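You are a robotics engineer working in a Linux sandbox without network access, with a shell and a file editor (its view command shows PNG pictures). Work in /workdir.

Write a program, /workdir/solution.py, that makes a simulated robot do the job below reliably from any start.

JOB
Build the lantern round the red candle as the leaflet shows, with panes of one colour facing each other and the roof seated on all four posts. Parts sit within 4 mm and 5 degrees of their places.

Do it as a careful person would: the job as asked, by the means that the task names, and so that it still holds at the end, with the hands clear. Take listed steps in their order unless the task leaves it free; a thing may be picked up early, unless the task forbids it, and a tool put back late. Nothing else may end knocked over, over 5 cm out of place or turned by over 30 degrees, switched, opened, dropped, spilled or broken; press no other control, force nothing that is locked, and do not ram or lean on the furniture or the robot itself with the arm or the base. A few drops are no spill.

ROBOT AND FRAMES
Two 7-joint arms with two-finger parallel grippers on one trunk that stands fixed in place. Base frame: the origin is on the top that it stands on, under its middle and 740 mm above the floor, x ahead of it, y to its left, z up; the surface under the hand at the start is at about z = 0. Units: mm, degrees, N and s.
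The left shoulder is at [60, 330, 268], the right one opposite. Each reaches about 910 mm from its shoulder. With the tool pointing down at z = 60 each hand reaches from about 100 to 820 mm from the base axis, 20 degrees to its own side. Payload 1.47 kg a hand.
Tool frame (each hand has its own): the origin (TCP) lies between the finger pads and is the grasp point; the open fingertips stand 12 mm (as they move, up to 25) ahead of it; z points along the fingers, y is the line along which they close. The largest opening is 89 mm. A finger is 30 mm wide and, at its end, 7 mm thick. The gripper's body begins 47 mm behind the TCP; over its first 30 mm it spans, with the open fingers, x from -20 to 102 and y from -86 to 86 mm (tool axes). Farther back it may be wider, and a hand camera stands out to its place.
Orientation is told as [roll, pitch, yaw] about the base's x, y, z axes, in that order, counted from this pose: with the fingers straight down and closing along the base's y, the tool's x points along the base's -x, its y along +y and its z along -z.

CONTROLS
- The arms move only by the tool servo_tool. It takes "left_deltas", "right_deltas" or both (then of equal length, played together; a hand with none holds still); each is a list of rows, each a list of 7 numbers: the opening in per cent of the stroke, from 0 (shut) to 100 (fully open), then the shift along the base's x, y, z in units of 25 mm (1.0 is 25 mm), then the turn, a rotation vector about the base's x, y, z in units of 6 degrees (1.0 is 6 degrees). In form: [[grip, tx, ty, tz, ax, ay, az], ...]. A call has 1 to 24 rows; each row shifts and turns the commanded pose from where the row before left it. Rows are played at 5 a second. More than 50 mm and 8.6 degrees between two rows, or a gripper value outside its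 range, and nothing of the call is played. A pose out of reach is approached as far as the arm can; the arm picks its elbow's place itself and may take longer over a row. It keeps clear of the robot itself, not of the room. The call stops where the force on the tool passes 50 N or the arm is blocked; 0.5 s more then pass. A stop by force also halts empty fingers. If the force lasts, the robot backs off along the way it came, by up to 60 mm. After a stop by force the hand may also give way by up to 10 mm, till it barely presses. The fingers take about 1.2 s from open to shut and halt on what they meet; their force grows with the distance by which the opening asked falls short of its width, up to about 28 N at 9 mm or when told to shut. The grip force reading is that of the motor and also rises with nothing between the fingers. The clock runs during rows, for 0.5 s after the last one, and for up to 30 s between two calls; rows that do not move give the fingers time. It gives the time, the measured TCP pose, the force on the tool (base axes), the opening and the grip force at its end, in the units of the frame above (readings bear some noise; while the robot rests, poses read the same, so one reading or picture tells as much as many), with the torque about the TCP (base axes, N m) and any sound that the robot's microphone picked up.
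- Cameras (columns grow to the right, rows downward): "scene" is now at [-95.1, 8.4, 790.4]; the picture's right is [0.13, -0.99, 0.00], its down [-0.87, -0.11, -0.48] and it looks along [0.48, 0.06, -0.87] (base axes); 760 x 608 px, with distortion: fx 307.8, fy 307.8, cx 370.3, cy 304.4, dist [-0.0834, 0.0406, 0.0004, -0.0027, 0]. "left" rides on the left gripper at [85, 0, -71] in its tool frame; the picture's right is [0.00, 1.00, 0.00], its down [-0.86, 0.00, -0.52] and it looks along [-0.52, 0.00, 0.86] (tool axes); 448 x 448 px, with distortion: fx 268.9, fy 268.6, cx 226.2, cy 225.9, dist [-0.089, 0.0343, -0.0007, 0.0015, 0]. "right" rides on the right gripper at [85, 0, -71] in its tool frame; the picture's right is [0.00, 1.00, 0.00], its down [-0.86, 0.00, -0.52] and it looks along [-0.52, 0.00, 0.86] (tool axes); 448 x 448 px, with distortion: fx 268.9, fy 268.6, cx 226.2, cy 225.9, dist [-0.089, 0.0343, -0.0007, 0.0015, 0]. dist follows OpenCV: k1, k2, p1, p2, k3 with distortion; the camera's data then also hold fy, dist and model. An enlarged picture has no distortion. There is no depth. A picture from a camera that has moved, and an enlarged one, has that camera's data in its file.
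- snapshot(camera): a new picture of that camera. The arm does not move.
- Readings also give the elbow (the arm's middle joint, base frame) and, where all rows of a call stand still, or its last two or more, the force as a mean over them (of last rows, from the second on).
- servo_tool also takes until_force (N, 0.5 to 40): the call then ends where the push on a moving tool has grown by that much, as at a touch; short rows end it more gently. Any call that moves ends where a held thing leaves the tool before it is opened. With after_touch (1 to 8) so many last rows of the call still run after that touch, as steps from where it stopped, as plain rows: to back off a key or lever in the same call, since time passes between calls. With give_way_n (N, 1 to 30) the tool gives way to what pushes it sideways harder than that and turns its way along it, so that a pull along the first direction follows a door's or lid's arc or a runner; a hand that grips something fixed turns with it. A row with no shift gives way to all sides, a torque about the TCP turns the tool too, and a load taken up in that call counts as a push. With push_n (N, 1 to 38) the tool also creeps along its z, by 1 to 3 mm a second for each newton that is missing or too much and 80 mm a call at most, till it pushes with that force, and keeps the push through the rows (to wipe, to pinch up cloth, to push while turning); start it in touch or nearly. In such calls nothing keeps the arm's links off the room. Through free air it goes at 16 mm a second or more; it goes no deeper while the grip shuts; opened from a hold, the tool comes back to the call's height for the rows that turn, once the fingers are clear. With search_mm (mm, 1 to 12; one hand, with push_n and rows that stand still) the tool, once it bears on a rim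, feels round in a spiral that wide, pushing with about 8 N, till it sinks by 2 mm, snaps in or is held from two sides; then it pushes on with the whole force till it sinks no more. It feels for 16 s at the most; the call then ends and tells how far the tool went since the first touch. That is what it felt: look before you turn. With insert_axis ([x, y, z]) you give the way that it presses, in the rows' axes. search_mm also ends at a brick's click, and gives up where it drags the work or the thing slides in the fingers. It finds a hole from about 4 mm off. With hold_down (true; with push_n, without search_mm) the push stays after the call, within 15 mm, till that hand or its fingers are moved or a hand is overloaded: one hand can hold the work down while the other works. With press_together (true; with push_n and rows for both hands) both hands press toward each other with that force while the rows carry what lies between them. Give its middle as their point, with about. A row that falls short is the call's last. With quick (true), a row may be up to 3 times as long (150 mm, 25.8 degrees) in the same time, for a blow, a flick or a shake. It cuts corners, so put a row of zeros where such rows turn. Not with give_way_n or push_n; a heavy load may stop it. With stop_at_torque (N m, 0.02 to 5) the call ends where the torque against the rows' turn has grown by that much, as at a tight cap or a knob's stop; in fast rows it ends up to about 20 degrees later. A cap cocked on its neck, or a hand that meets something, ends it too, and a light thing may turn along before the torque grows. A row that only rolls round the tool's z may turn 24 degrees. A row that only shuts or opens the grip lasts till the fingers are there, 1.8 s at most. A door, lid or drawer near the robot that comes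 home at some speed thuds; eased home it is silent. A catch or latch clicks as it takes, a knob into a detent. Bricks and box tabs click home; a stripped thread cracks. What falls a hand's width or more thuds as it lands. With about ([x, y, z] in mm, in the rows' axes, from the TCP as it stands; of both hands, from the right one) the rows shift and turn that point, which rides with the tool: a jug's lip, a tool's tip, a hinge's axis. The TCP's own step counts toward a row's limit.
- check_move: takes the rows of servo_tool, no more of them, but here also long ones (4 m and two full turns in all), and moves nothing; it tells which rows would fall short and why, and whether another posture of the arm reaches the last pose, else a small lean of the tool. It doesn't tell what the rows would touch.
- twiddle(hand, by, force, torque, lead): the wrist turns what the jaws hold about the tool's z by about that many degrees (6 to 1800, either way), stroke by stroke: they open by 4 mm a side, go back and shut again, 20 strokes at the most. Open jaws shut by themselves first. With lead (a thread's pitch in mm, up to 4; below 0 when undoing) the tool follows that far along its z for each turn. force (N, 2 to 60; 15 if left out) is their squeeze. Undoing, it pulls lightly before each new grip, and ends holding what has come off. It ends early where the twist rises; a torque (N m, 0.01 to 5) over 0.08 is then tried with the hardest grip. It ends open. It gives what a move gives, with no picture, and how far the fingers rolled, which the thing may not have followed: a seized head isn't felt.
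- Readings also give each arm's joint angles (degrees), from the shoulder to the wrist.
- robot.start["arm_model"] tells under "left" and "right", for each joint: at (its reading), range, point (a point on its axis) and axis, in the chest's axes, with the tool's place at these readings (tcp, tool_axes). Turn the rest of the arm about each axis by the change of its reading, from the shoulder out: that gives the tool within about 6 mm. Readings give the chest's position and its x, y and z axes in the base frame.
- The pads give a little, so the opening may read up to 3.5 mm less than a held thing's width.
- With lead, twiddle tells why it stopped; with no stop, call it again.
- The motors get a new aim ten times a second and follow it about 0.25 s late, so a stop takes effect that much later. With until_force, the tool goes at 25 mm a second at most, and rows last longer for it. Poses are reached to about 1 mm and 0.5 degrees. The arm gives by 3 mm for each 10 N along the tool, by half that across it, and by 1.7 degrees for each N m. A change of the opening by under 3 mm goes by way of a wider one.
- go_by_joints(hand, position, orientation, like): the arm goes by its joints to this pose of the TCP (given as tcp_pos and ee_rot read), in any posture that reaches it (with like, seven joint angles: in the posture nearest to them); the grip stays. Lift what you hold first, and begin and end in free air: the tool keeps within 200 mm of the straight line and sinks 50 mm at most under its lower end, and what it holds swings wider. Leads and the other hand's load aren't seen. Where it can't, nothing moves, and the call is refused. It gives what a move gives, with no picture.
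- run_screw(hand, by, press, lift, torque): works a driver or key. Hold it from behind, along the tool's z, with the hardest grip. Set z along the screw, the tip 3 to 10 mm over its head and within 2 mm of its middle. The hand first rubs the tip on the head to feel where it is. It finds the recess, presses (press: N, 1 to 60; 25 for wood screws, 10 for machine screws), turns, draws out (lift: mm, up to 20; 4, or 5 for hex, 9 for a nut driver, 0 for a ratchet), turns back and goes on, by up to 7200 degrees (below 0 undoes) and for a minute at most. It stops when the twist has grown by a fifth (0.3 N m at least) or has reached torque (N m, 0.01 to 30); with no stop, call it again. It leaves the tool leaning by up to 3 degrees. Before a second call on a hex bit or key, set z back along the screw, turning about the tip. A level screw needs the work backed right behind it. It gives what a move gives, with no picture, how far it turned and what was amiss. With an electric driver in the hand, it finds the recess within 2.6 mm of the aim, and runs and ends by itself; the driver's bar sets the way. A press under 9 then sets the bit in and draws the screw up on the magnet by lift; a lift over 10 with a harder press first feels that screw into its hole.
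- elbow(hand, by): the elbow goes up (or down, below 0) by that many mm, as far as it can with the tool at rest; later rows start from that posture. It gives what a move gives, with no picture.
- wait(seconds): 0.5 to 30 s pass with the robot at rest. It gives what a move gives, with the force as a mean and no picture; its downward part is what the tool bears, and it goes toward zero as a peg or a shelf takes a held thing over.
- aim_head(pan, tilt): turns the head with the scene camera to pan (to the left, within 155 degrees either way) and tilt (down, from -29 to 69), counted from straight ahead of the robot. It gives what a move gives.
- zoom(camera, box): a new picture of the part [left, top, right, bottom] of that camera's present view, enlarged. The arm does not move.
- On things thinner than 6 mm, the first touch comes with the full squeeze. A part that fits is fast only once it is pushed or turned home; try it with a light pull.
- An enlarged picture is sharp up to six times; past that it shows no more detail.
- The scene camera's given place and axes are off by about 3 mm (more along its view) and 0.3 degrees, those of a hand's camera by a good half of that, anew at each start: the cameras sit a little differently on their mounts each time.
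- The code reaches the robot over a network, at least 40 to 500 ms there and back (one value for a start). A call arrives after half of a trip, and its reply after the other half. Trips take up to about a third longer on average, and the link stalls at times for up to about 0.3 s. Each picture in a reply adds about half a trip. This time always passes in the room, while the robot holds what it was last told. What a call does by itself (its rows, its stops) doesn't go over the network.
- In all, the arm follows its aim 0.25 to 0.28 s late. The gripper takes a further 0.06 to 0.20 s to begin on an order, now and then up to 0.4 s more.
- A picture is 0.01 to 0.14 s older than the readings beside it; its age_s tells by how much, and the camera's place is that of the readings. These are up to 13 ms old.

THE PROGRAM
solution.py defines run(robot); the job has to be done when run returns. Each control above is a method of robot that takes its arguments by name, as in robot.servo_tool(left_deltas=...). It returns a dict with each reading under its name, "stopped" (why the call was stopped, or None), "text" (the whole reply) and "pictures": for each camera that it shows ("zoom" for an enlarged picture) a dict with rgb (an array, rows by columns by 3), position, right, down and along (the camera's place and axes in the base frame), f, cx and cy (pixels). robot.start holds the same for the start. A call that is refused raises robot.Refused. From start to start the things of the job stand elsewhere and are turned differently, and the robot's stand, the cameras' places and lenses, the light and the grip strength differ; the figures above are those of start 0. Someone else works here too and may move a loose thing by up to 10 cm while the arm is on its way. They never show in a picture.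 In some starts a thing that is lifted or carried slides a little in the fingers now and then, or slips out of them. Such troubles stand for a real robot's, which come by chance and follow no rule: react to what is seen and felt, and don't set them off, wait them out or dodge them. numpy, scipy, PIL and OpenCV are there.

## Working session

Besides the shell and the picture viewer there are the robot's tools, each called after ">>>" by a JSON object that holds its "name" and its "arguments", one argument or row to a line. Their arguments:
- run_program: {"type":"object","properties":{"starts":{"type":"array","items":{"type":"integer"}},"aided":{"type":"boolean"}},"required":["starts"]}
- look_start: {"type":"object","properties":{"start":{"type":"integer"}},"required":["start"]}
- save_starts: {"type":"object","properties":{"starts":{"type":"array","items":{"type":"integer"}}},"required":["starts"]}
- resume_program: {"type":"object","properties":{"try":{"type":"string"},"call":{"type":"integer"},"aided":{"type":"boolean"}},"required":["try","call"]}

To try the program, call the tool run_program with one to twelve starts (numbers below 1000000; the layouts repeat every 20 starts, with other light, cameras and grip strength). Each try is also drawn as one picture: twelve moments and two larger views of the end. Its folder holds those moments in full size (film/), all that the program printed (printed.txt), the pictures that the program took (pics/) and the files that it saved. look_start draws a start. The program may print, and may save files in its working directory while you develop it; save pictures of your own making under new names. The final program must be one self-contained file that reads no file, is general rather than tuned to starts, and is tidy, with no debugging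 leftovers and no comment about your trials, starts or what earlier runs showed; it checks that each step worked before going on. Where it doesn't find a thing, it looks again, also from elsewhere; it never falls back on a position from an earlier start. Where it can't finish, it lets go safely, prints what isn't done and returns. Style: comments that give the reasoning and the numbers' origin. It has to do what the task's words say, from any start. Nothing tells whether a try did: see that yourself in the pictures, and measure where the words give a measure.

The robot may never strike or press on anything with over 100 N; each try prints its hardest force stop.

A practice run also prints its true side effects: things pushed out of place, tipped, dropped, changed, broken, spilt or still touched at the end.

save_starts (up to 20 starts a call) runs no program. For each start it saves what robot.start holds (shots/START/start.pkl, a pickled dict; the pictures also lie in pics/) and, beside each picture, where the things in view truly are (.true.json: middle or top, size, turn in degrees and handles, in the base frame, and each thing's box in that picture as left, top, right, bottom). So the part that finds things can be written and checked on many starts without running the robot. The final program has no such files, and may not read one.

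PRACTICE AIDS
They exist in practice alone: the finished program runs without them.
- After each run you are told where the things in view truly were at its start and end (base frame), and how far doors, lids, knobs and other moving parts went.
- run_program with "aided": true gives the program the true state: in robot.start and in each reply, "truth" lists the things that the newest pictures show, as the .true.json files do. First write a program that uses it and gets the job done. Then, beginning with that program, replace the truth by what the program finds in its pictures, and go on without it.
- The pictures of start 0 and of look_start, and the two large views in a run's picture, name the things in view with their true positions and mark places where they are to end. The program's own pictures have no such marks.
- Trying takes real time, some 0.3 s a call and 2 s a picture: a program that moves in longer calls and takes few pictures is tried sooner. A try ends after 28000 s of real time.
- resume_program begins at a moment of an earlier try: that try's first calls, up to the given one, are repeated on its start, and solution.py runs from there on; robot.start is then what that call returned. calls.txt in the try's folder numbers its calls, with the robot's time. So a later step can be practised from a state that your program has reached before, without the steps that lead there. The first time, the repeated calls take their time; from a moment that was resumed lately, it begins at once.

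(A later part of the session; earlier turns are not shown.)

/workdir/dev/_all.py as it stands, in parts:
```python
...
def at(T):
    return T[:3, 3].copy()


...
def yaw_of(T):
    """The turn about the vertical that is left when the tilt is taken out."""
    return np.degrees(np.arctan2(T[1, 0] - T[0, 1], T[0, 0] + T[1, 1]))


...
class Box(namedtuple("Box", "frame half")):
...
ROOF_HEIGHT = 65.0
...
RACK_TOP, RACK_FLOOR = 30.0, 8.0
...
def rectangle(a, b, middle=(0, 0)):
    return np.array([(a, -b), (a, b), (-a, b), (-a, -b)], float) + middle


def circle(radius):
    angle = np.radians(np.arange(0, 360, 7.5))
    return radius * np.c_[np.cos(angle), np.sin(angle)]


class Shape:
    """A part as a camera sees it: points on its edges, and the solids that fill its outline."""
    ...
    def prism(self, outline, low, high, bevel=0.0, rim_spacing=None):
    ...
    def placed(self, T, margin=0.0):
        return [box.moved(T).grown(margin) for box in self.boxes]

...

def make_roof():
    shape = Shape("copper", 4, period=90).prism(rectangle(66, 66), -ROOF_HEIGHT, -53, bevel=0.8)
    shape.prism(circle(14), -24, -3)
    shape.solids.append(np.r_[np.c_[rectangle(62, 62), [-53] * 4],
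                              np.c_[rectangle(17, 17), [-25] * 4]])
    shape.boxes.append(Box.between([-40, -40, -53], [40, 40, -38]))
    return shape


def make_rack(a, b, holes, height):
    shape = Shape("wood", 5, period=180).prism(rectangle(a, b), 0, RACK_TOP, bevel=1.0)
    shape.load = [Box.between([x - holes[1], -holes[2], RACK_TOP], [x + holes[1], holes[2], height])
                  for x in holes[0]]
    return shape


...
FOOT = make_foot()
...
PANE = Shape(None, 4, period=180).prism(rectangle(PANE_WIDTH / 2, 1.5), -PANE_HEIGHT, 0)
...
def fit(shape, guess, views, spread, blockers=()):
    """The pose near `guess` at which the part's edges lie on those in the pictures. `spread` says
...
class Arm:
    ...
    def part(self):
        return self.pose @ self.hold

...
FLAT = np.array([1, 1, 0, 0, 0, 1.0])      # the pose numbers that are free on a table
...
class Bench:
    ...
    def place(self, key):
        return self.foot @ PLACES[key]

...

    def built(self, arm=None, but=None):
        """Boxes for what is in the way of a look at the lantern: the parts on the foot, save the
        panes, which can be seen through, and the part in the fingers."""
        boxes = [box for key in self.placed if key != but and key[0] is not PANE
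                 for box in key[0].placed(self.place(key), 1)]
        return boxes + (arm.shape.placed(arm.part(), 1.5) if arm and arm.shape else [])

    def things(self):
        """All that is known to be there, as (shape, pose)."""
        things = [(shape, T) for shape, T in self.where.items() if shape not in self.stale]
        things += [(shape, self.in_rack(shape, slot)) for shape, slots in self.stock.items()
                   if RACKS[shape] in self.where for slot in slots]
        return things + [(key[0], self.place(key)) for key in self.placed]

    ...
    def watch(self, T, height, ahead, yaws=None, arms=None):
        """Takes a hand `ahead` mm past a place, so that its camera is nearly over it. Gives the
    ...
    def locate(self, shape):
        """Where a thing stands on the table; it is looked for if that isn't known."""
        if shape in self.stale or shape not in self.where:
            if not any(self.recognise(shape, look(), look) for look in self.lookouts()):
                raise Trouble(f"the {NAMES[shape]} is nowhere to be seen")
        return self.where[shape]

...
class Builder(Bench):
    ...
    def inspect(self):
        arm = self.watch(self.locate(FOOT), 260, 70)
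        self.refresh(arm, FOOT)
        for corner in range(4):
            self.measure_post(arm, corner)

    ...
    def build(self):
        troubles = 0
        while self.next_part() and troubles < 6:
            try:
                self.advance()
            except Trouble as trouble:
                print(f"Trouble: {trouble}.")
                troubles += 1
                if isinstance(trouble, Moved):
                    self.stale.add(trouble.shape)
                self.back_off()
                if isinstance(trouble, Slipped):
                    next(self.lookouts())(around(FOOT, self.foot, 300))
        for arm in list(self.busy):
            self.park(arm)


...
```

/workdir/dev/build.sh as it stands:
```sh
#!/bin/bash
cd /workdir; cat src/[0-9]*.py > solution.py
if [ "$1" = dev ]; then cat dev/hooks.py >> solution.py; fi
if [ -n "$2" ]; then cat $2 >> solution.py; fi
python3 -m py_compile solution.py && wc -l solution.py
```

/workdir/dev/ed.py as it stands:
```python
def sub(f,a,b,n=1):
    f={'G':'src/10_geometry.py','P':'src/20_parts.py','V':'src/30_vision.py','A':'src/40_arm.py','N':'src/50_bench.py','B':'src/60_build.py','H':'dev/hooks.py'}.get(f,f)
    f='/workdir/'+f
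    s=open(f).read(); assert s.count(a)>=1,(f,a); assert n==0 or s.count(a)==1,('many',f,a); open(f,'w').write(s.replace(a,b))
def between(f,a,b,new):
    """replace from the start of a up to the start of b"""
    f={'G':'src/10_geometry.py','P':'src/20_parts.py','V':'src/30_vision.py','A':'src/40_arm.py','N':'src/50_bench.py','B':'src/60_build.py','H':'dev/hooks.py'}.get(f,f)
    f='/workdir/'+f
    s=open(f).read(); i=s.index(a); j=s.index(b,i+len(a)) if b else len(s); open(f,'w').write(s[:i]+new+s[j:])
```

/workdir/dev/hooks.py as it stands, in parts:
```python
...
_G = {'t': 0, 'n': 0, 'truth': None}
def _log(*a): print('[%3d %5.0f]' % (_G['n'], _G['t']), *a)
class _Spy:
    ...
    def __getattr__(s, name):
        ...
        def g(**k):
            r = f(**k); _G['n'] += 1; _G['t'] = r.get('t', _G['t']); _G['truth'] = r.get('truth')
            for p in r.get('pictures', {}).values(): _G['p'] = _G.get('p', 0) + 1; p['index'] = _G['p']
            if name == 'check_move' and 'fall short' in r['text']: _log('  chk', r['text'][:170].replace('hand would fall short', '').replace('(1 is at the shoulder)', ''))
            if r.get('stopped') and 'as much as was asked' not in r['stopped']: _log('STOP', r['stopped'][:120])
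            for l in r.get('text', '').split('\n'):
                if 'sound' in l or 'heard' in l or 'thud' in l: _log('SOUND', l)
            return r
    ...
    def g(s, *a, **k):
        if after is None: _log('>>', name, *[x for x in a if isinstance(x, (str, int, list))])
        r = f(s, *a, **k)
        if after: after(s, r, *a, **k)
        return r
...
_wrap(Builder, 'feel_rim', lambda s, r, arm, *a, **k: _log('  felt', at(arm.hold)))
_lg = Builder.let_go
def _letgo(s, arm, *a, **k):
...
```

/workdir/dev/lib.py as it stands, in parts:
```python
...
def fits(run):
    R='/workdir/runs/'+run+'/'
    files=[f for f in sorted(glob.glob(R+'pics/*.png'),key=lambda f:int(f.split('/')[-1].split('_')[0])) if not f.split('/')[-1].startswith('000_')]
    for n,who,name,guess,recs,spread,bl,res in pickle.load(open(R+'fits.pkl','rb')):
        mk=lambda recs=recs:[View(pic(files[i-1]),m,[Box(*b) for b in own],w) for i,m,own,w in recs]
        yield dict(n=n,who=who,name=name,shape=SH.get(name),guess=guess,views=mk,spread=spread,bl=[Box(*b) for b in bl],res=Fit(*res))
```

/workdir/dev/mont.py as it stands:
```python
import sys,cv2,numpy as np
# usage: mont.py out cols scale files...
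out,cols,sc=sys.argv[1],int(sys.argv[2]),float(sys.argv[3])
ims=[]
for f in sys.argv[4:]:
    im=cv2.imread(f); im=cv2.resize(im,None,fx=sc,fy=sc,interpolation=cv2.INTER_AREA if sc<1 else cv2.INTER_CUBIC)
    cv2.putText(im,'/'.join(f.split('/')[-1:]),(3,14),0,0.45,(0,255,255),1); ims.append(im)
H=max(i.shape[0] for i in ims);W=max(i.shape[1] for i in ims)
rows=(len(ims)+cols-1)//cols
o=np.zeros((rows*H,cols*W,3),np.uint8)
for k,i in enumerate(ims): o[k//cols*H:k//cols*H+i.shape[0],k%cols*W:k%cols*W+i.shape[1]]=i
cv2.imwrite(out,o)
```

View /workdir/dev/a.png

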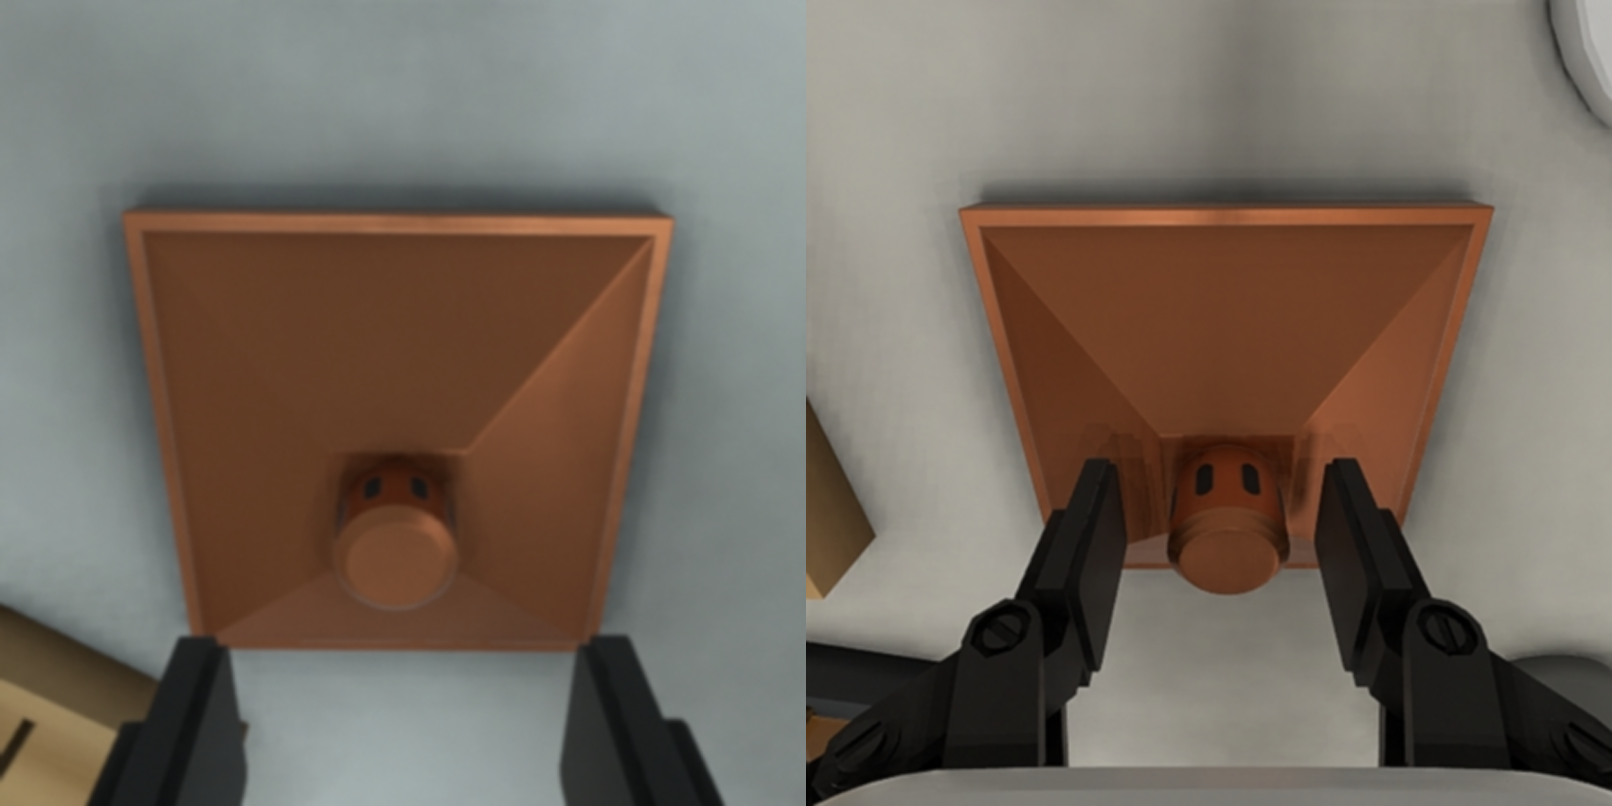

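```bash
cd /workdir/runs && sed -n 28,52p 016_start2/log.txt | cut -c1-170; echo; sed -n 136,166p 016_start6/log.txt | grep -v genexpr | cut -c1-170; echo; sed -n '128,146p;198,212p' 016_start9/log.txt | grep -v genexpr| cut -c1-200
```

```text
[ 47    58]   fit calibrate foot s1.00 n255 d [ 0.03  0.01  0.02  0.03 -0.16  0.01] at [431.9   8.8   2. ] 6.0
[ 50    60]   fit calibrate foot s0.99 n305 d [-0.31 -0.43  1.78  0.03 -0.37  0.02] at [431.6   8.3   1.8] 6.1
[ 50    60]   fit calibrate foot s0.99 n305 d [ 0.04  0.01  0.08  0.04 -0.1  -0.  ] at [431.6   8.4   1.9] 6.1
[ 50    60] CAL 6 [-0.5  -0.06  2.24 -0.23 -0.02  0.16] [429.81   7.17   0.  ] 5.90 misfit 2.5
[ 50    60] >> fetch_loose
[ 51    60]   plan left [ 254. -119.   62.] 236
[ 54    63]   fit refresh candle s0.93 n104 d [-4.25  0.42 -0.   -0.   -0.   -0.67] at [ 250.  -118.8   70. ] -4.5
[ 56    65]   fit refresh candle s0.92 n104 d [-0.29 -0.04 -0.   -0.   -0.    1.13] at [ 249.7 -118.8   70. ] -3.3
[ 59    69]   fit refresh candle s0.95 n103 d [-0.18 -0.23  0.   -0.   -0.    3.73] at [ 249.5 -119.    70. ] 0.4
[ 61    74] >> install
[ 63    76] STOP stopped in row 7 (left hand): the held thing left the tool; the commanded pose is now the measured one
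Trouble: the part slipped out of the fingers.
[ 63    76] >> back_off
[ 67    83] >> fetch_loose
[ 69    83]   fit recognise candle s0.92 n107 d [-4.77 -0.84 -4.65 -0.06  0.1   0.15] at [ 237.3 -107.9   65.3] 0.2
[ 70    83]   plan left [ 237. -108.   62.] 60
[ 74    92]   fit refresh candle s0.00 n104 d [ 0.79  0.99  0.    0.   -0.   -0.  ] at [ 238.1 -106.9   70. ] 0.2
Trouble: the candle isn't where it was.
[ 74    92] >> back_off
[ 75    95] >> fetch_loose
[ 79   100]   fit recognise candle s0.92 n107 d [-4.52 -0.79 -3.75 -0.1  -0.1   0.92] at [ 268.9 -168.4   66.3] -3.6
[ 80   100]   plan right [ 269. -168.   62.] -120
[ 83   106]   fit refresh candle s0.92 n104 d [-4.4   0.1   0.   -0.   -0.    0.83] at [ 264.5 -168.4   70. ] 1.2
[ 85   107]   fit refresh candle s0.93 n104 d [-0.06 -0.08 -0.   -0.    0.    2.81] at [ 264.5 -168.4   70. ] 4.1
[ 88   111]   fit refresh candle s0.93 n103 d [-0.51 -0.17  0.    0.   -0.    0.2 ] at [ 264.  -168.7   70. ] 4.3

[250   336]   fit refresh pane block s0.72 n164 d [-0.45  0.13  0.    0.   -0.   -0.51] at [ 386.7 -287.7    0. ] 90.5
[252   337]   fit refresh pane block s0.63 n164 d [-0.21  0.54 -0.   -0.   -0.    0.47] at [ 386.1 -287.9    0. ] 91.0
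[256   345] >> install
[260   352]   fit refresh foot s0.83 n166 d [-1.09  0.53 -0.   -0.    0.   -0.01] at [356.1  40.5   0. ] 81.4
[263   359]   felt [0.56 0.   6.  ]
[265   359]   fit check_hold pane s0.86 n102 d [0.27 1.59 0.84 0.13 1.47 0.26] at [348.8  -7.3 285.6] 171.8
[265   359]   hold [0.83 1.59 6.84 0.13 1.47 0.26] w 3.1
[266   359]   fit refresh foot s0.86 n207 d [ 0.09 -0.05  0.   -0.   -0.   -0.01] at [356.2  40.5   0. ] 81.4
[267   359]   fit measure_post post s0.00 n0 d [ 0.  0.  0.  0. -0.  0.] at [301.6   0.2 158. ] -8.6
Trouble: a post isn't standing in its socket.
[267   359] >> back_off
[268   361] >> install
[271   362]   fit refresh foot s0.83 n150 d [ 0.17  0.22 -0.   -0.    0.    0.02] at [356.   40.7   0. ] 81.4
[274   369]   felt [0.83 1.59 6.95]
[276   369]   fit check_hold pane s0.92 n101 d [-0.36 -0.05 -0.79 -0.07 -1.07  0.09] at [346.   -5.5 285.8] 171.3
[276   369]   hold [0.46 1.53 6.17 0.06 0.39 0.35] w 3.1
[277   369]   fit refresh foot s0.84 n207 d [-0.15 -0.09 -0.   -0.    0.   -0.03] at [356.1  40.6   0. ] 81.4
[278   369]   fit measure_post post s1.00 n25 d [-0.21  0.4   0.01 -0.03 -0.01 -0.2 ] at [301.3   0.7 158. ] -8.8
[279   369]   fit measure_post post s0.92 n130 d [ 0.21  0.32  0.01  0.21  0.06 -0.04] at [396.1 -13.8 158. ] 81.4
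[282   375]   enter True [ 0.3   0.7  -4.62] F [-0.2  0.3 -0.1]
[284   378]   enter True [-0.71 -0.09 -4.64] F [ 0.6 -0.6 -0.2]
[289   391]   set_down True [ 0.   -0.26  0.38] F [ 0.5 -0.3 -0.2]
[289   391]   let go pane top at [348.64  -5.72 144.38] on foot [-46.9    0.46 144.38] tilt 0.3 F [ 0.5 -0.3 -0.2]
[292   394]   fit verify pane s1.00 n34 d [-0.    0.88 -0.11 -0.   -0.01 -0.49] at [349.1  -6.  143.9] -9.1
[292   394] >> fetch_pane
[295   398]   fit refresh pane block s0.37 n164 d [-1.05  0.57  0.    0.   -0.   -0.32] at [ 385.6 -289.     0. ] 90.6
Trouble: the pane block isn't where it was.
[295   398] >> back_off
[296   400] >> fetch_pane
[300   403]   fit recognise pane block s0.99 n192 d [ 4.19  9.79  9.33  0.09  0.18 -0.32] at [ 382.2 -287.6    9.3] 91.2
[303   407]   fit refresh pane block s0.57 n164 d [-1.54 -3.91 -0.   -0.   -0.   -0.35] at [ 386.2 -289.    -0. ] 90.8

[224   335]   fit check_hold pane s0.92 n105 d [-1.27 -0.79 -0.11 -0.03 -0.68 -0.17] at [351.8  80.2 285.1] 165.9
[224   335]   hold [-0.82 -0.79  6.29 -0.03 -0.68 -0.17] w 3.1
[225   335]   fit refresh foot s0.87 n212 d [ 0.33 -0.09 -0.   -0.    0.   -0.02] at [340.3  34.    0. ] 76.0
[226   335]   fit measure_post post s0.95 n130 d [-0.26 -0.06  0.27 -0.03 -0.25 -0.17] at [398.7  69.1 158.3] 165.9
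[227   335]   fit measure_post post s0.92 n27 d [ 0.03 -0.61  0.04  0.01  0.03 -0.19] at [304.7  92.3 158. ] -104.1
[231   343]   enter True [-2.39 -0.44 -4.62] F [-0.3  0.3 -0.7]
[233   346]   enter True [ 0.18  0.85 -4.74] F [ 0.1 -0.7 -1.3]
[237   358]   set_down True [-0.73 -0.2   0.4 ] F [0.4 0.1 0.5]
[237   358]   let go pane top at [352.73  81.22 144.4 ] on foot [ 48.78  -0.72 144.4 ] tilt 0.3 F [0.4 0.1 0.5]
[240   362]   fit verify pane s1.00 n34 d [ 0.   -0.05 -0.22  0.    0.03  0.48] at [351.9  80.7 143.8] 166.5
[240   362] >> fetch_pane
[243   365]   fit refresh pane block s0.49 n164 d [0.29 0.34 0.   0.   0.   0.01] at [ 375.8 -209.4    0. ] 90.9
Trouble: the pane block isn't where it was.
[243   365] >> back_off
[244   366] >> fetch_pane
[248   369]   fit recognise pane block s0.99 n192 d [ 3.22  6.24  5.88 -0.63  0.27  0.7 ] at [ 382.8 -215.6    5.9] 90.7
[251   374]   fit refresh pane block s0.65 n164 d [ 6.51  6.38  0.    0.    0.   -0.04] at [ 376.3 -209.2    0. ] 90.7
[324   473]   enter True [-1.59 -0.54 -4.46] F [-0.4  0.2  0. ]
[328   486]   set_down True [-0.76  0.42  0.96] F [-0.5 -0.2  0.5]
[328   486]   let go pane top at [293.68  45.97 144.96] on foot [  0.57  48.16 144.96] tilt 0.2 F [-0.5 -0.2  0.5]
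[331   489]   fit verify pane s1.00 n38 d [-0.    0.02 -0.09  0.42  0.   -0.57] at [293.7  45.4 143.9] -104.5
[331   489] >> fetch_pane
[334   493]   fit refresh pane block s0.36 n164 d [ 0.75  1.04  0.    0.   -0.    0.23] at [ 374.9 -208.1    0. ] 90.8
Trouble: the pane block isn't where it was.
[334   493] >> back_off
[335   494] >> fetch_pane
[339   498]   fit recognise pane block s1.00 n192 d [ 3.15  6.85  5.96 -0.63  0.28  0.61] at [ 382.8 -215.1    6. ] 90.6
Trouble: the right arm fell short (None).
[341   502] >> back_off
[342   503] >> fetch_pane
[345   504]   fit refresh pane block s0.58 n164 d [ 6.42  6.67  0.    0.   -0.   -0.26] at [ 376.1 -208.7    0. ] 90.3
```

```bash
cd /workdir/runs && python3 ../dev/mont.py /workdir/dev/a.png 4 1 016_start6/fit_295* 016_start6/fit_252* 016_start9/fit_334* 016_start9/fit_243* 016_start2/fit_287* 016_start6/fit_267* 016_start6/fit_278* 016_start6/fit_292*; sed -n '338,346p' 016_start9/calls.txt | cut -c1-700
```

```text
338 497.8 s snapshot
339 498.6 s zoom
340 499.0 s check_move
341 501.7 s servo_tool
342 502.9 s servo_tool
343 503.1 s check_move
344 504.2 s servo_tool
345 504.4 s zoom
346 504.8 s zoom
```

View /workdir/dev/a.png

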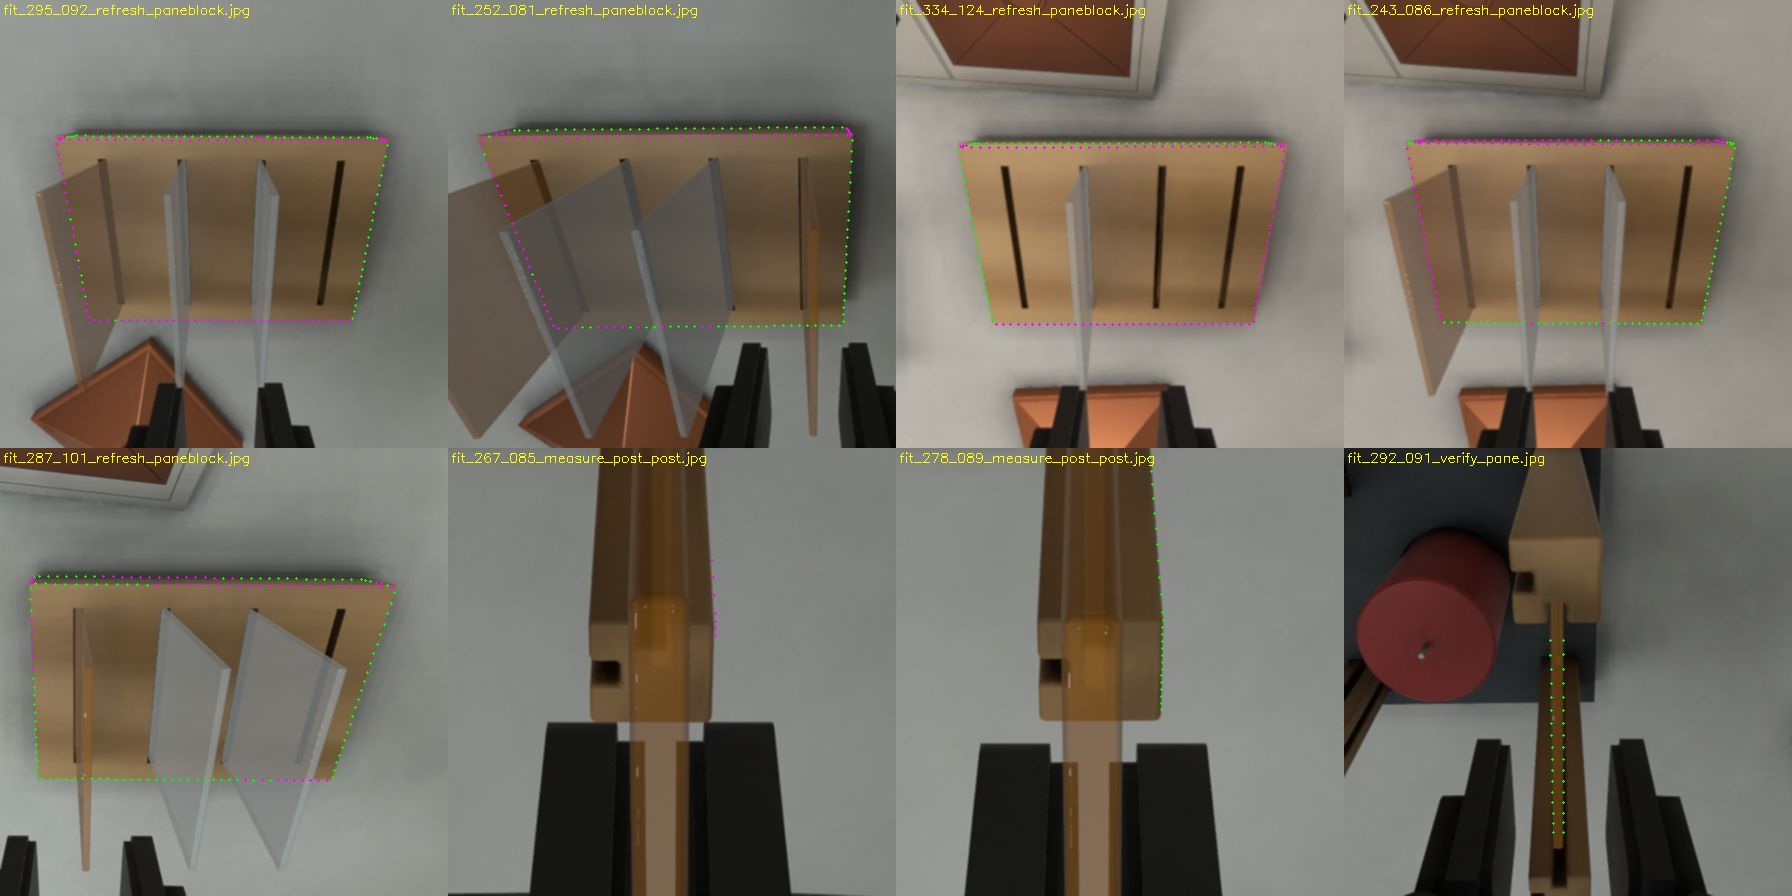

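```bash
cd /workdir/dev && cat > t5.py <<'EOF'
from lib import *
D={'pane block':[], 'post block':[]}
for run in ('016_start2','016_start6','016_start9'):
    for f in fits(run):
        if f['name'] in D and f['who']=='refresh': D[f['name']].append(f)
for k in D: D[k]=[(f['res'].pose,f['views']()) for f in D[k][::3 if k=='pane block' else 2]]
def rack(a,b,h,bev): return Shape("wood",5,period=180).prism(rectangle(a,b),0,h,bevel=bev)
for k,(a,b) in (('pane block',(90,55)),('post block',(110,35))):
    print(k,len(D[k]))
    for bev in (0,0.5,1):
        print(bev,np.array([np.mean([fit(rack(a,b,h,bev),T,V,FLAT*1.).support for T,V in D[k]]) for h in (29,30,31,32)]))
    for da,db in ((1,0),(0,1),(1,1),(0.5,0.5)):
        print(da,db,np.array([np.mean([fit(rack(a+da,b+db,30,bev),T,V,FLAT*1.).support for T,V in D[k]]) for bev in (0,1)]))
EOF
python3 t5.py
```

```text
pane block 14
0 [0.64 0.84 0.79 0.43]
0.5 [0.6  0.74 0.86 0.61]
1 [0.6  0.64 0.85 0.72]
1 0 [0.7  0.59]
0 1 [0.64 0.48]
1 1 [0.49 0.42]
0.5 0.5 [0.5  0.84]
post block 6
0 [0.84 0.88 0.87 0.75]
0.5 [0.81 0.87 0.88 0.79]
1 [0.77 0.82 0.88 0.86]
1 0 [0.85 0.82]
0 1 [0.53 0.51]
1 1 [0.49 0.49]
0.5 0.5 [0.55 0.69]
```

```bash
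cd /workdir/dev && cat > /tmp/e2.py <<'EOF'
import sys; sys.path.insert(0,'/workdir/dev')
from ed import *
between('P','def make_roof():','def make_rack','''def make_roof():
    """A plate, a hipped top on it, and a chamfered knob."""
    shape = Shape("copper", 4, period=90).prism(rectangle(66, 66), -ROOF_HEIGHT, -52)
    shape.prism(circle(14), -24, -3)
    shape.solids.append(np.r_[np.c_[rectangle(62, 62), [-52] * 4],
                              np.c_[rectangle(17, 17), [-24] * 4]])
    shape.boxes.append(Box.between([-40, -40, -52], [40, 40, -38]))
    return shape


''')
sub('P','0, RACK_TOP, bevel=1.0)','0, RACK_TOP)')
between('N','    def built(self','    def things','''    def built(self, arm=None, but=None):
        """Boxes for what is in the way of a look at the lantern: the parts on the foot and the
        one in the fingers. The dark foot shows through the panes, a post doesn't."""
        boxes = [box for key in self.placed if key != but and (but or key[0] is not PANE)
                 for box in key[0].placed(self.place(key), 0 if key[0] is PANE else 1)]
        if arm and arm.shape:
            boxes += arm.shape.placed(arm.part(), 0.2 if arm.shape is PANE else 1.5)
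        return boxes

''')
sub('B','arm = self.watch(self.locate(FOOT), 260, 70)','arm = self.watch(self.locate(FOOT), 270, 10, yaws=yaw_of(self.foot) + np.arange(0, 360, 90))')
sub('B','troubles < 6','troubles < 10')
sub('H',"            for l in r.get('text', '')","            if name == 'servo_tool': _G['text'] = r['text']\n            for l in r.get('text', '')")
sub('H',"_lg = Builder.let_go","""_mv = Arm.move
def _move(s, *g, **k):
    try: return _mv(s, *g, **k)
    except Slipped: _log('  SLIP at', at(s.pose), 'w', s.width); raise
    except Trouble:
        last = g[-1].pose if isinstance(g[-1], Stop) else g[-1]
        _log('  SHORT', at(s.pose), at(last), repr(_G['text'][:900])); raise
Arm.move = _move
_lg = Builder.let_go""")
EOF
python3 /tmp/e2.py && cd /workdir && dev/build.sh dev && python3 -c "import solution"
```

```text
1545 solution.py
```

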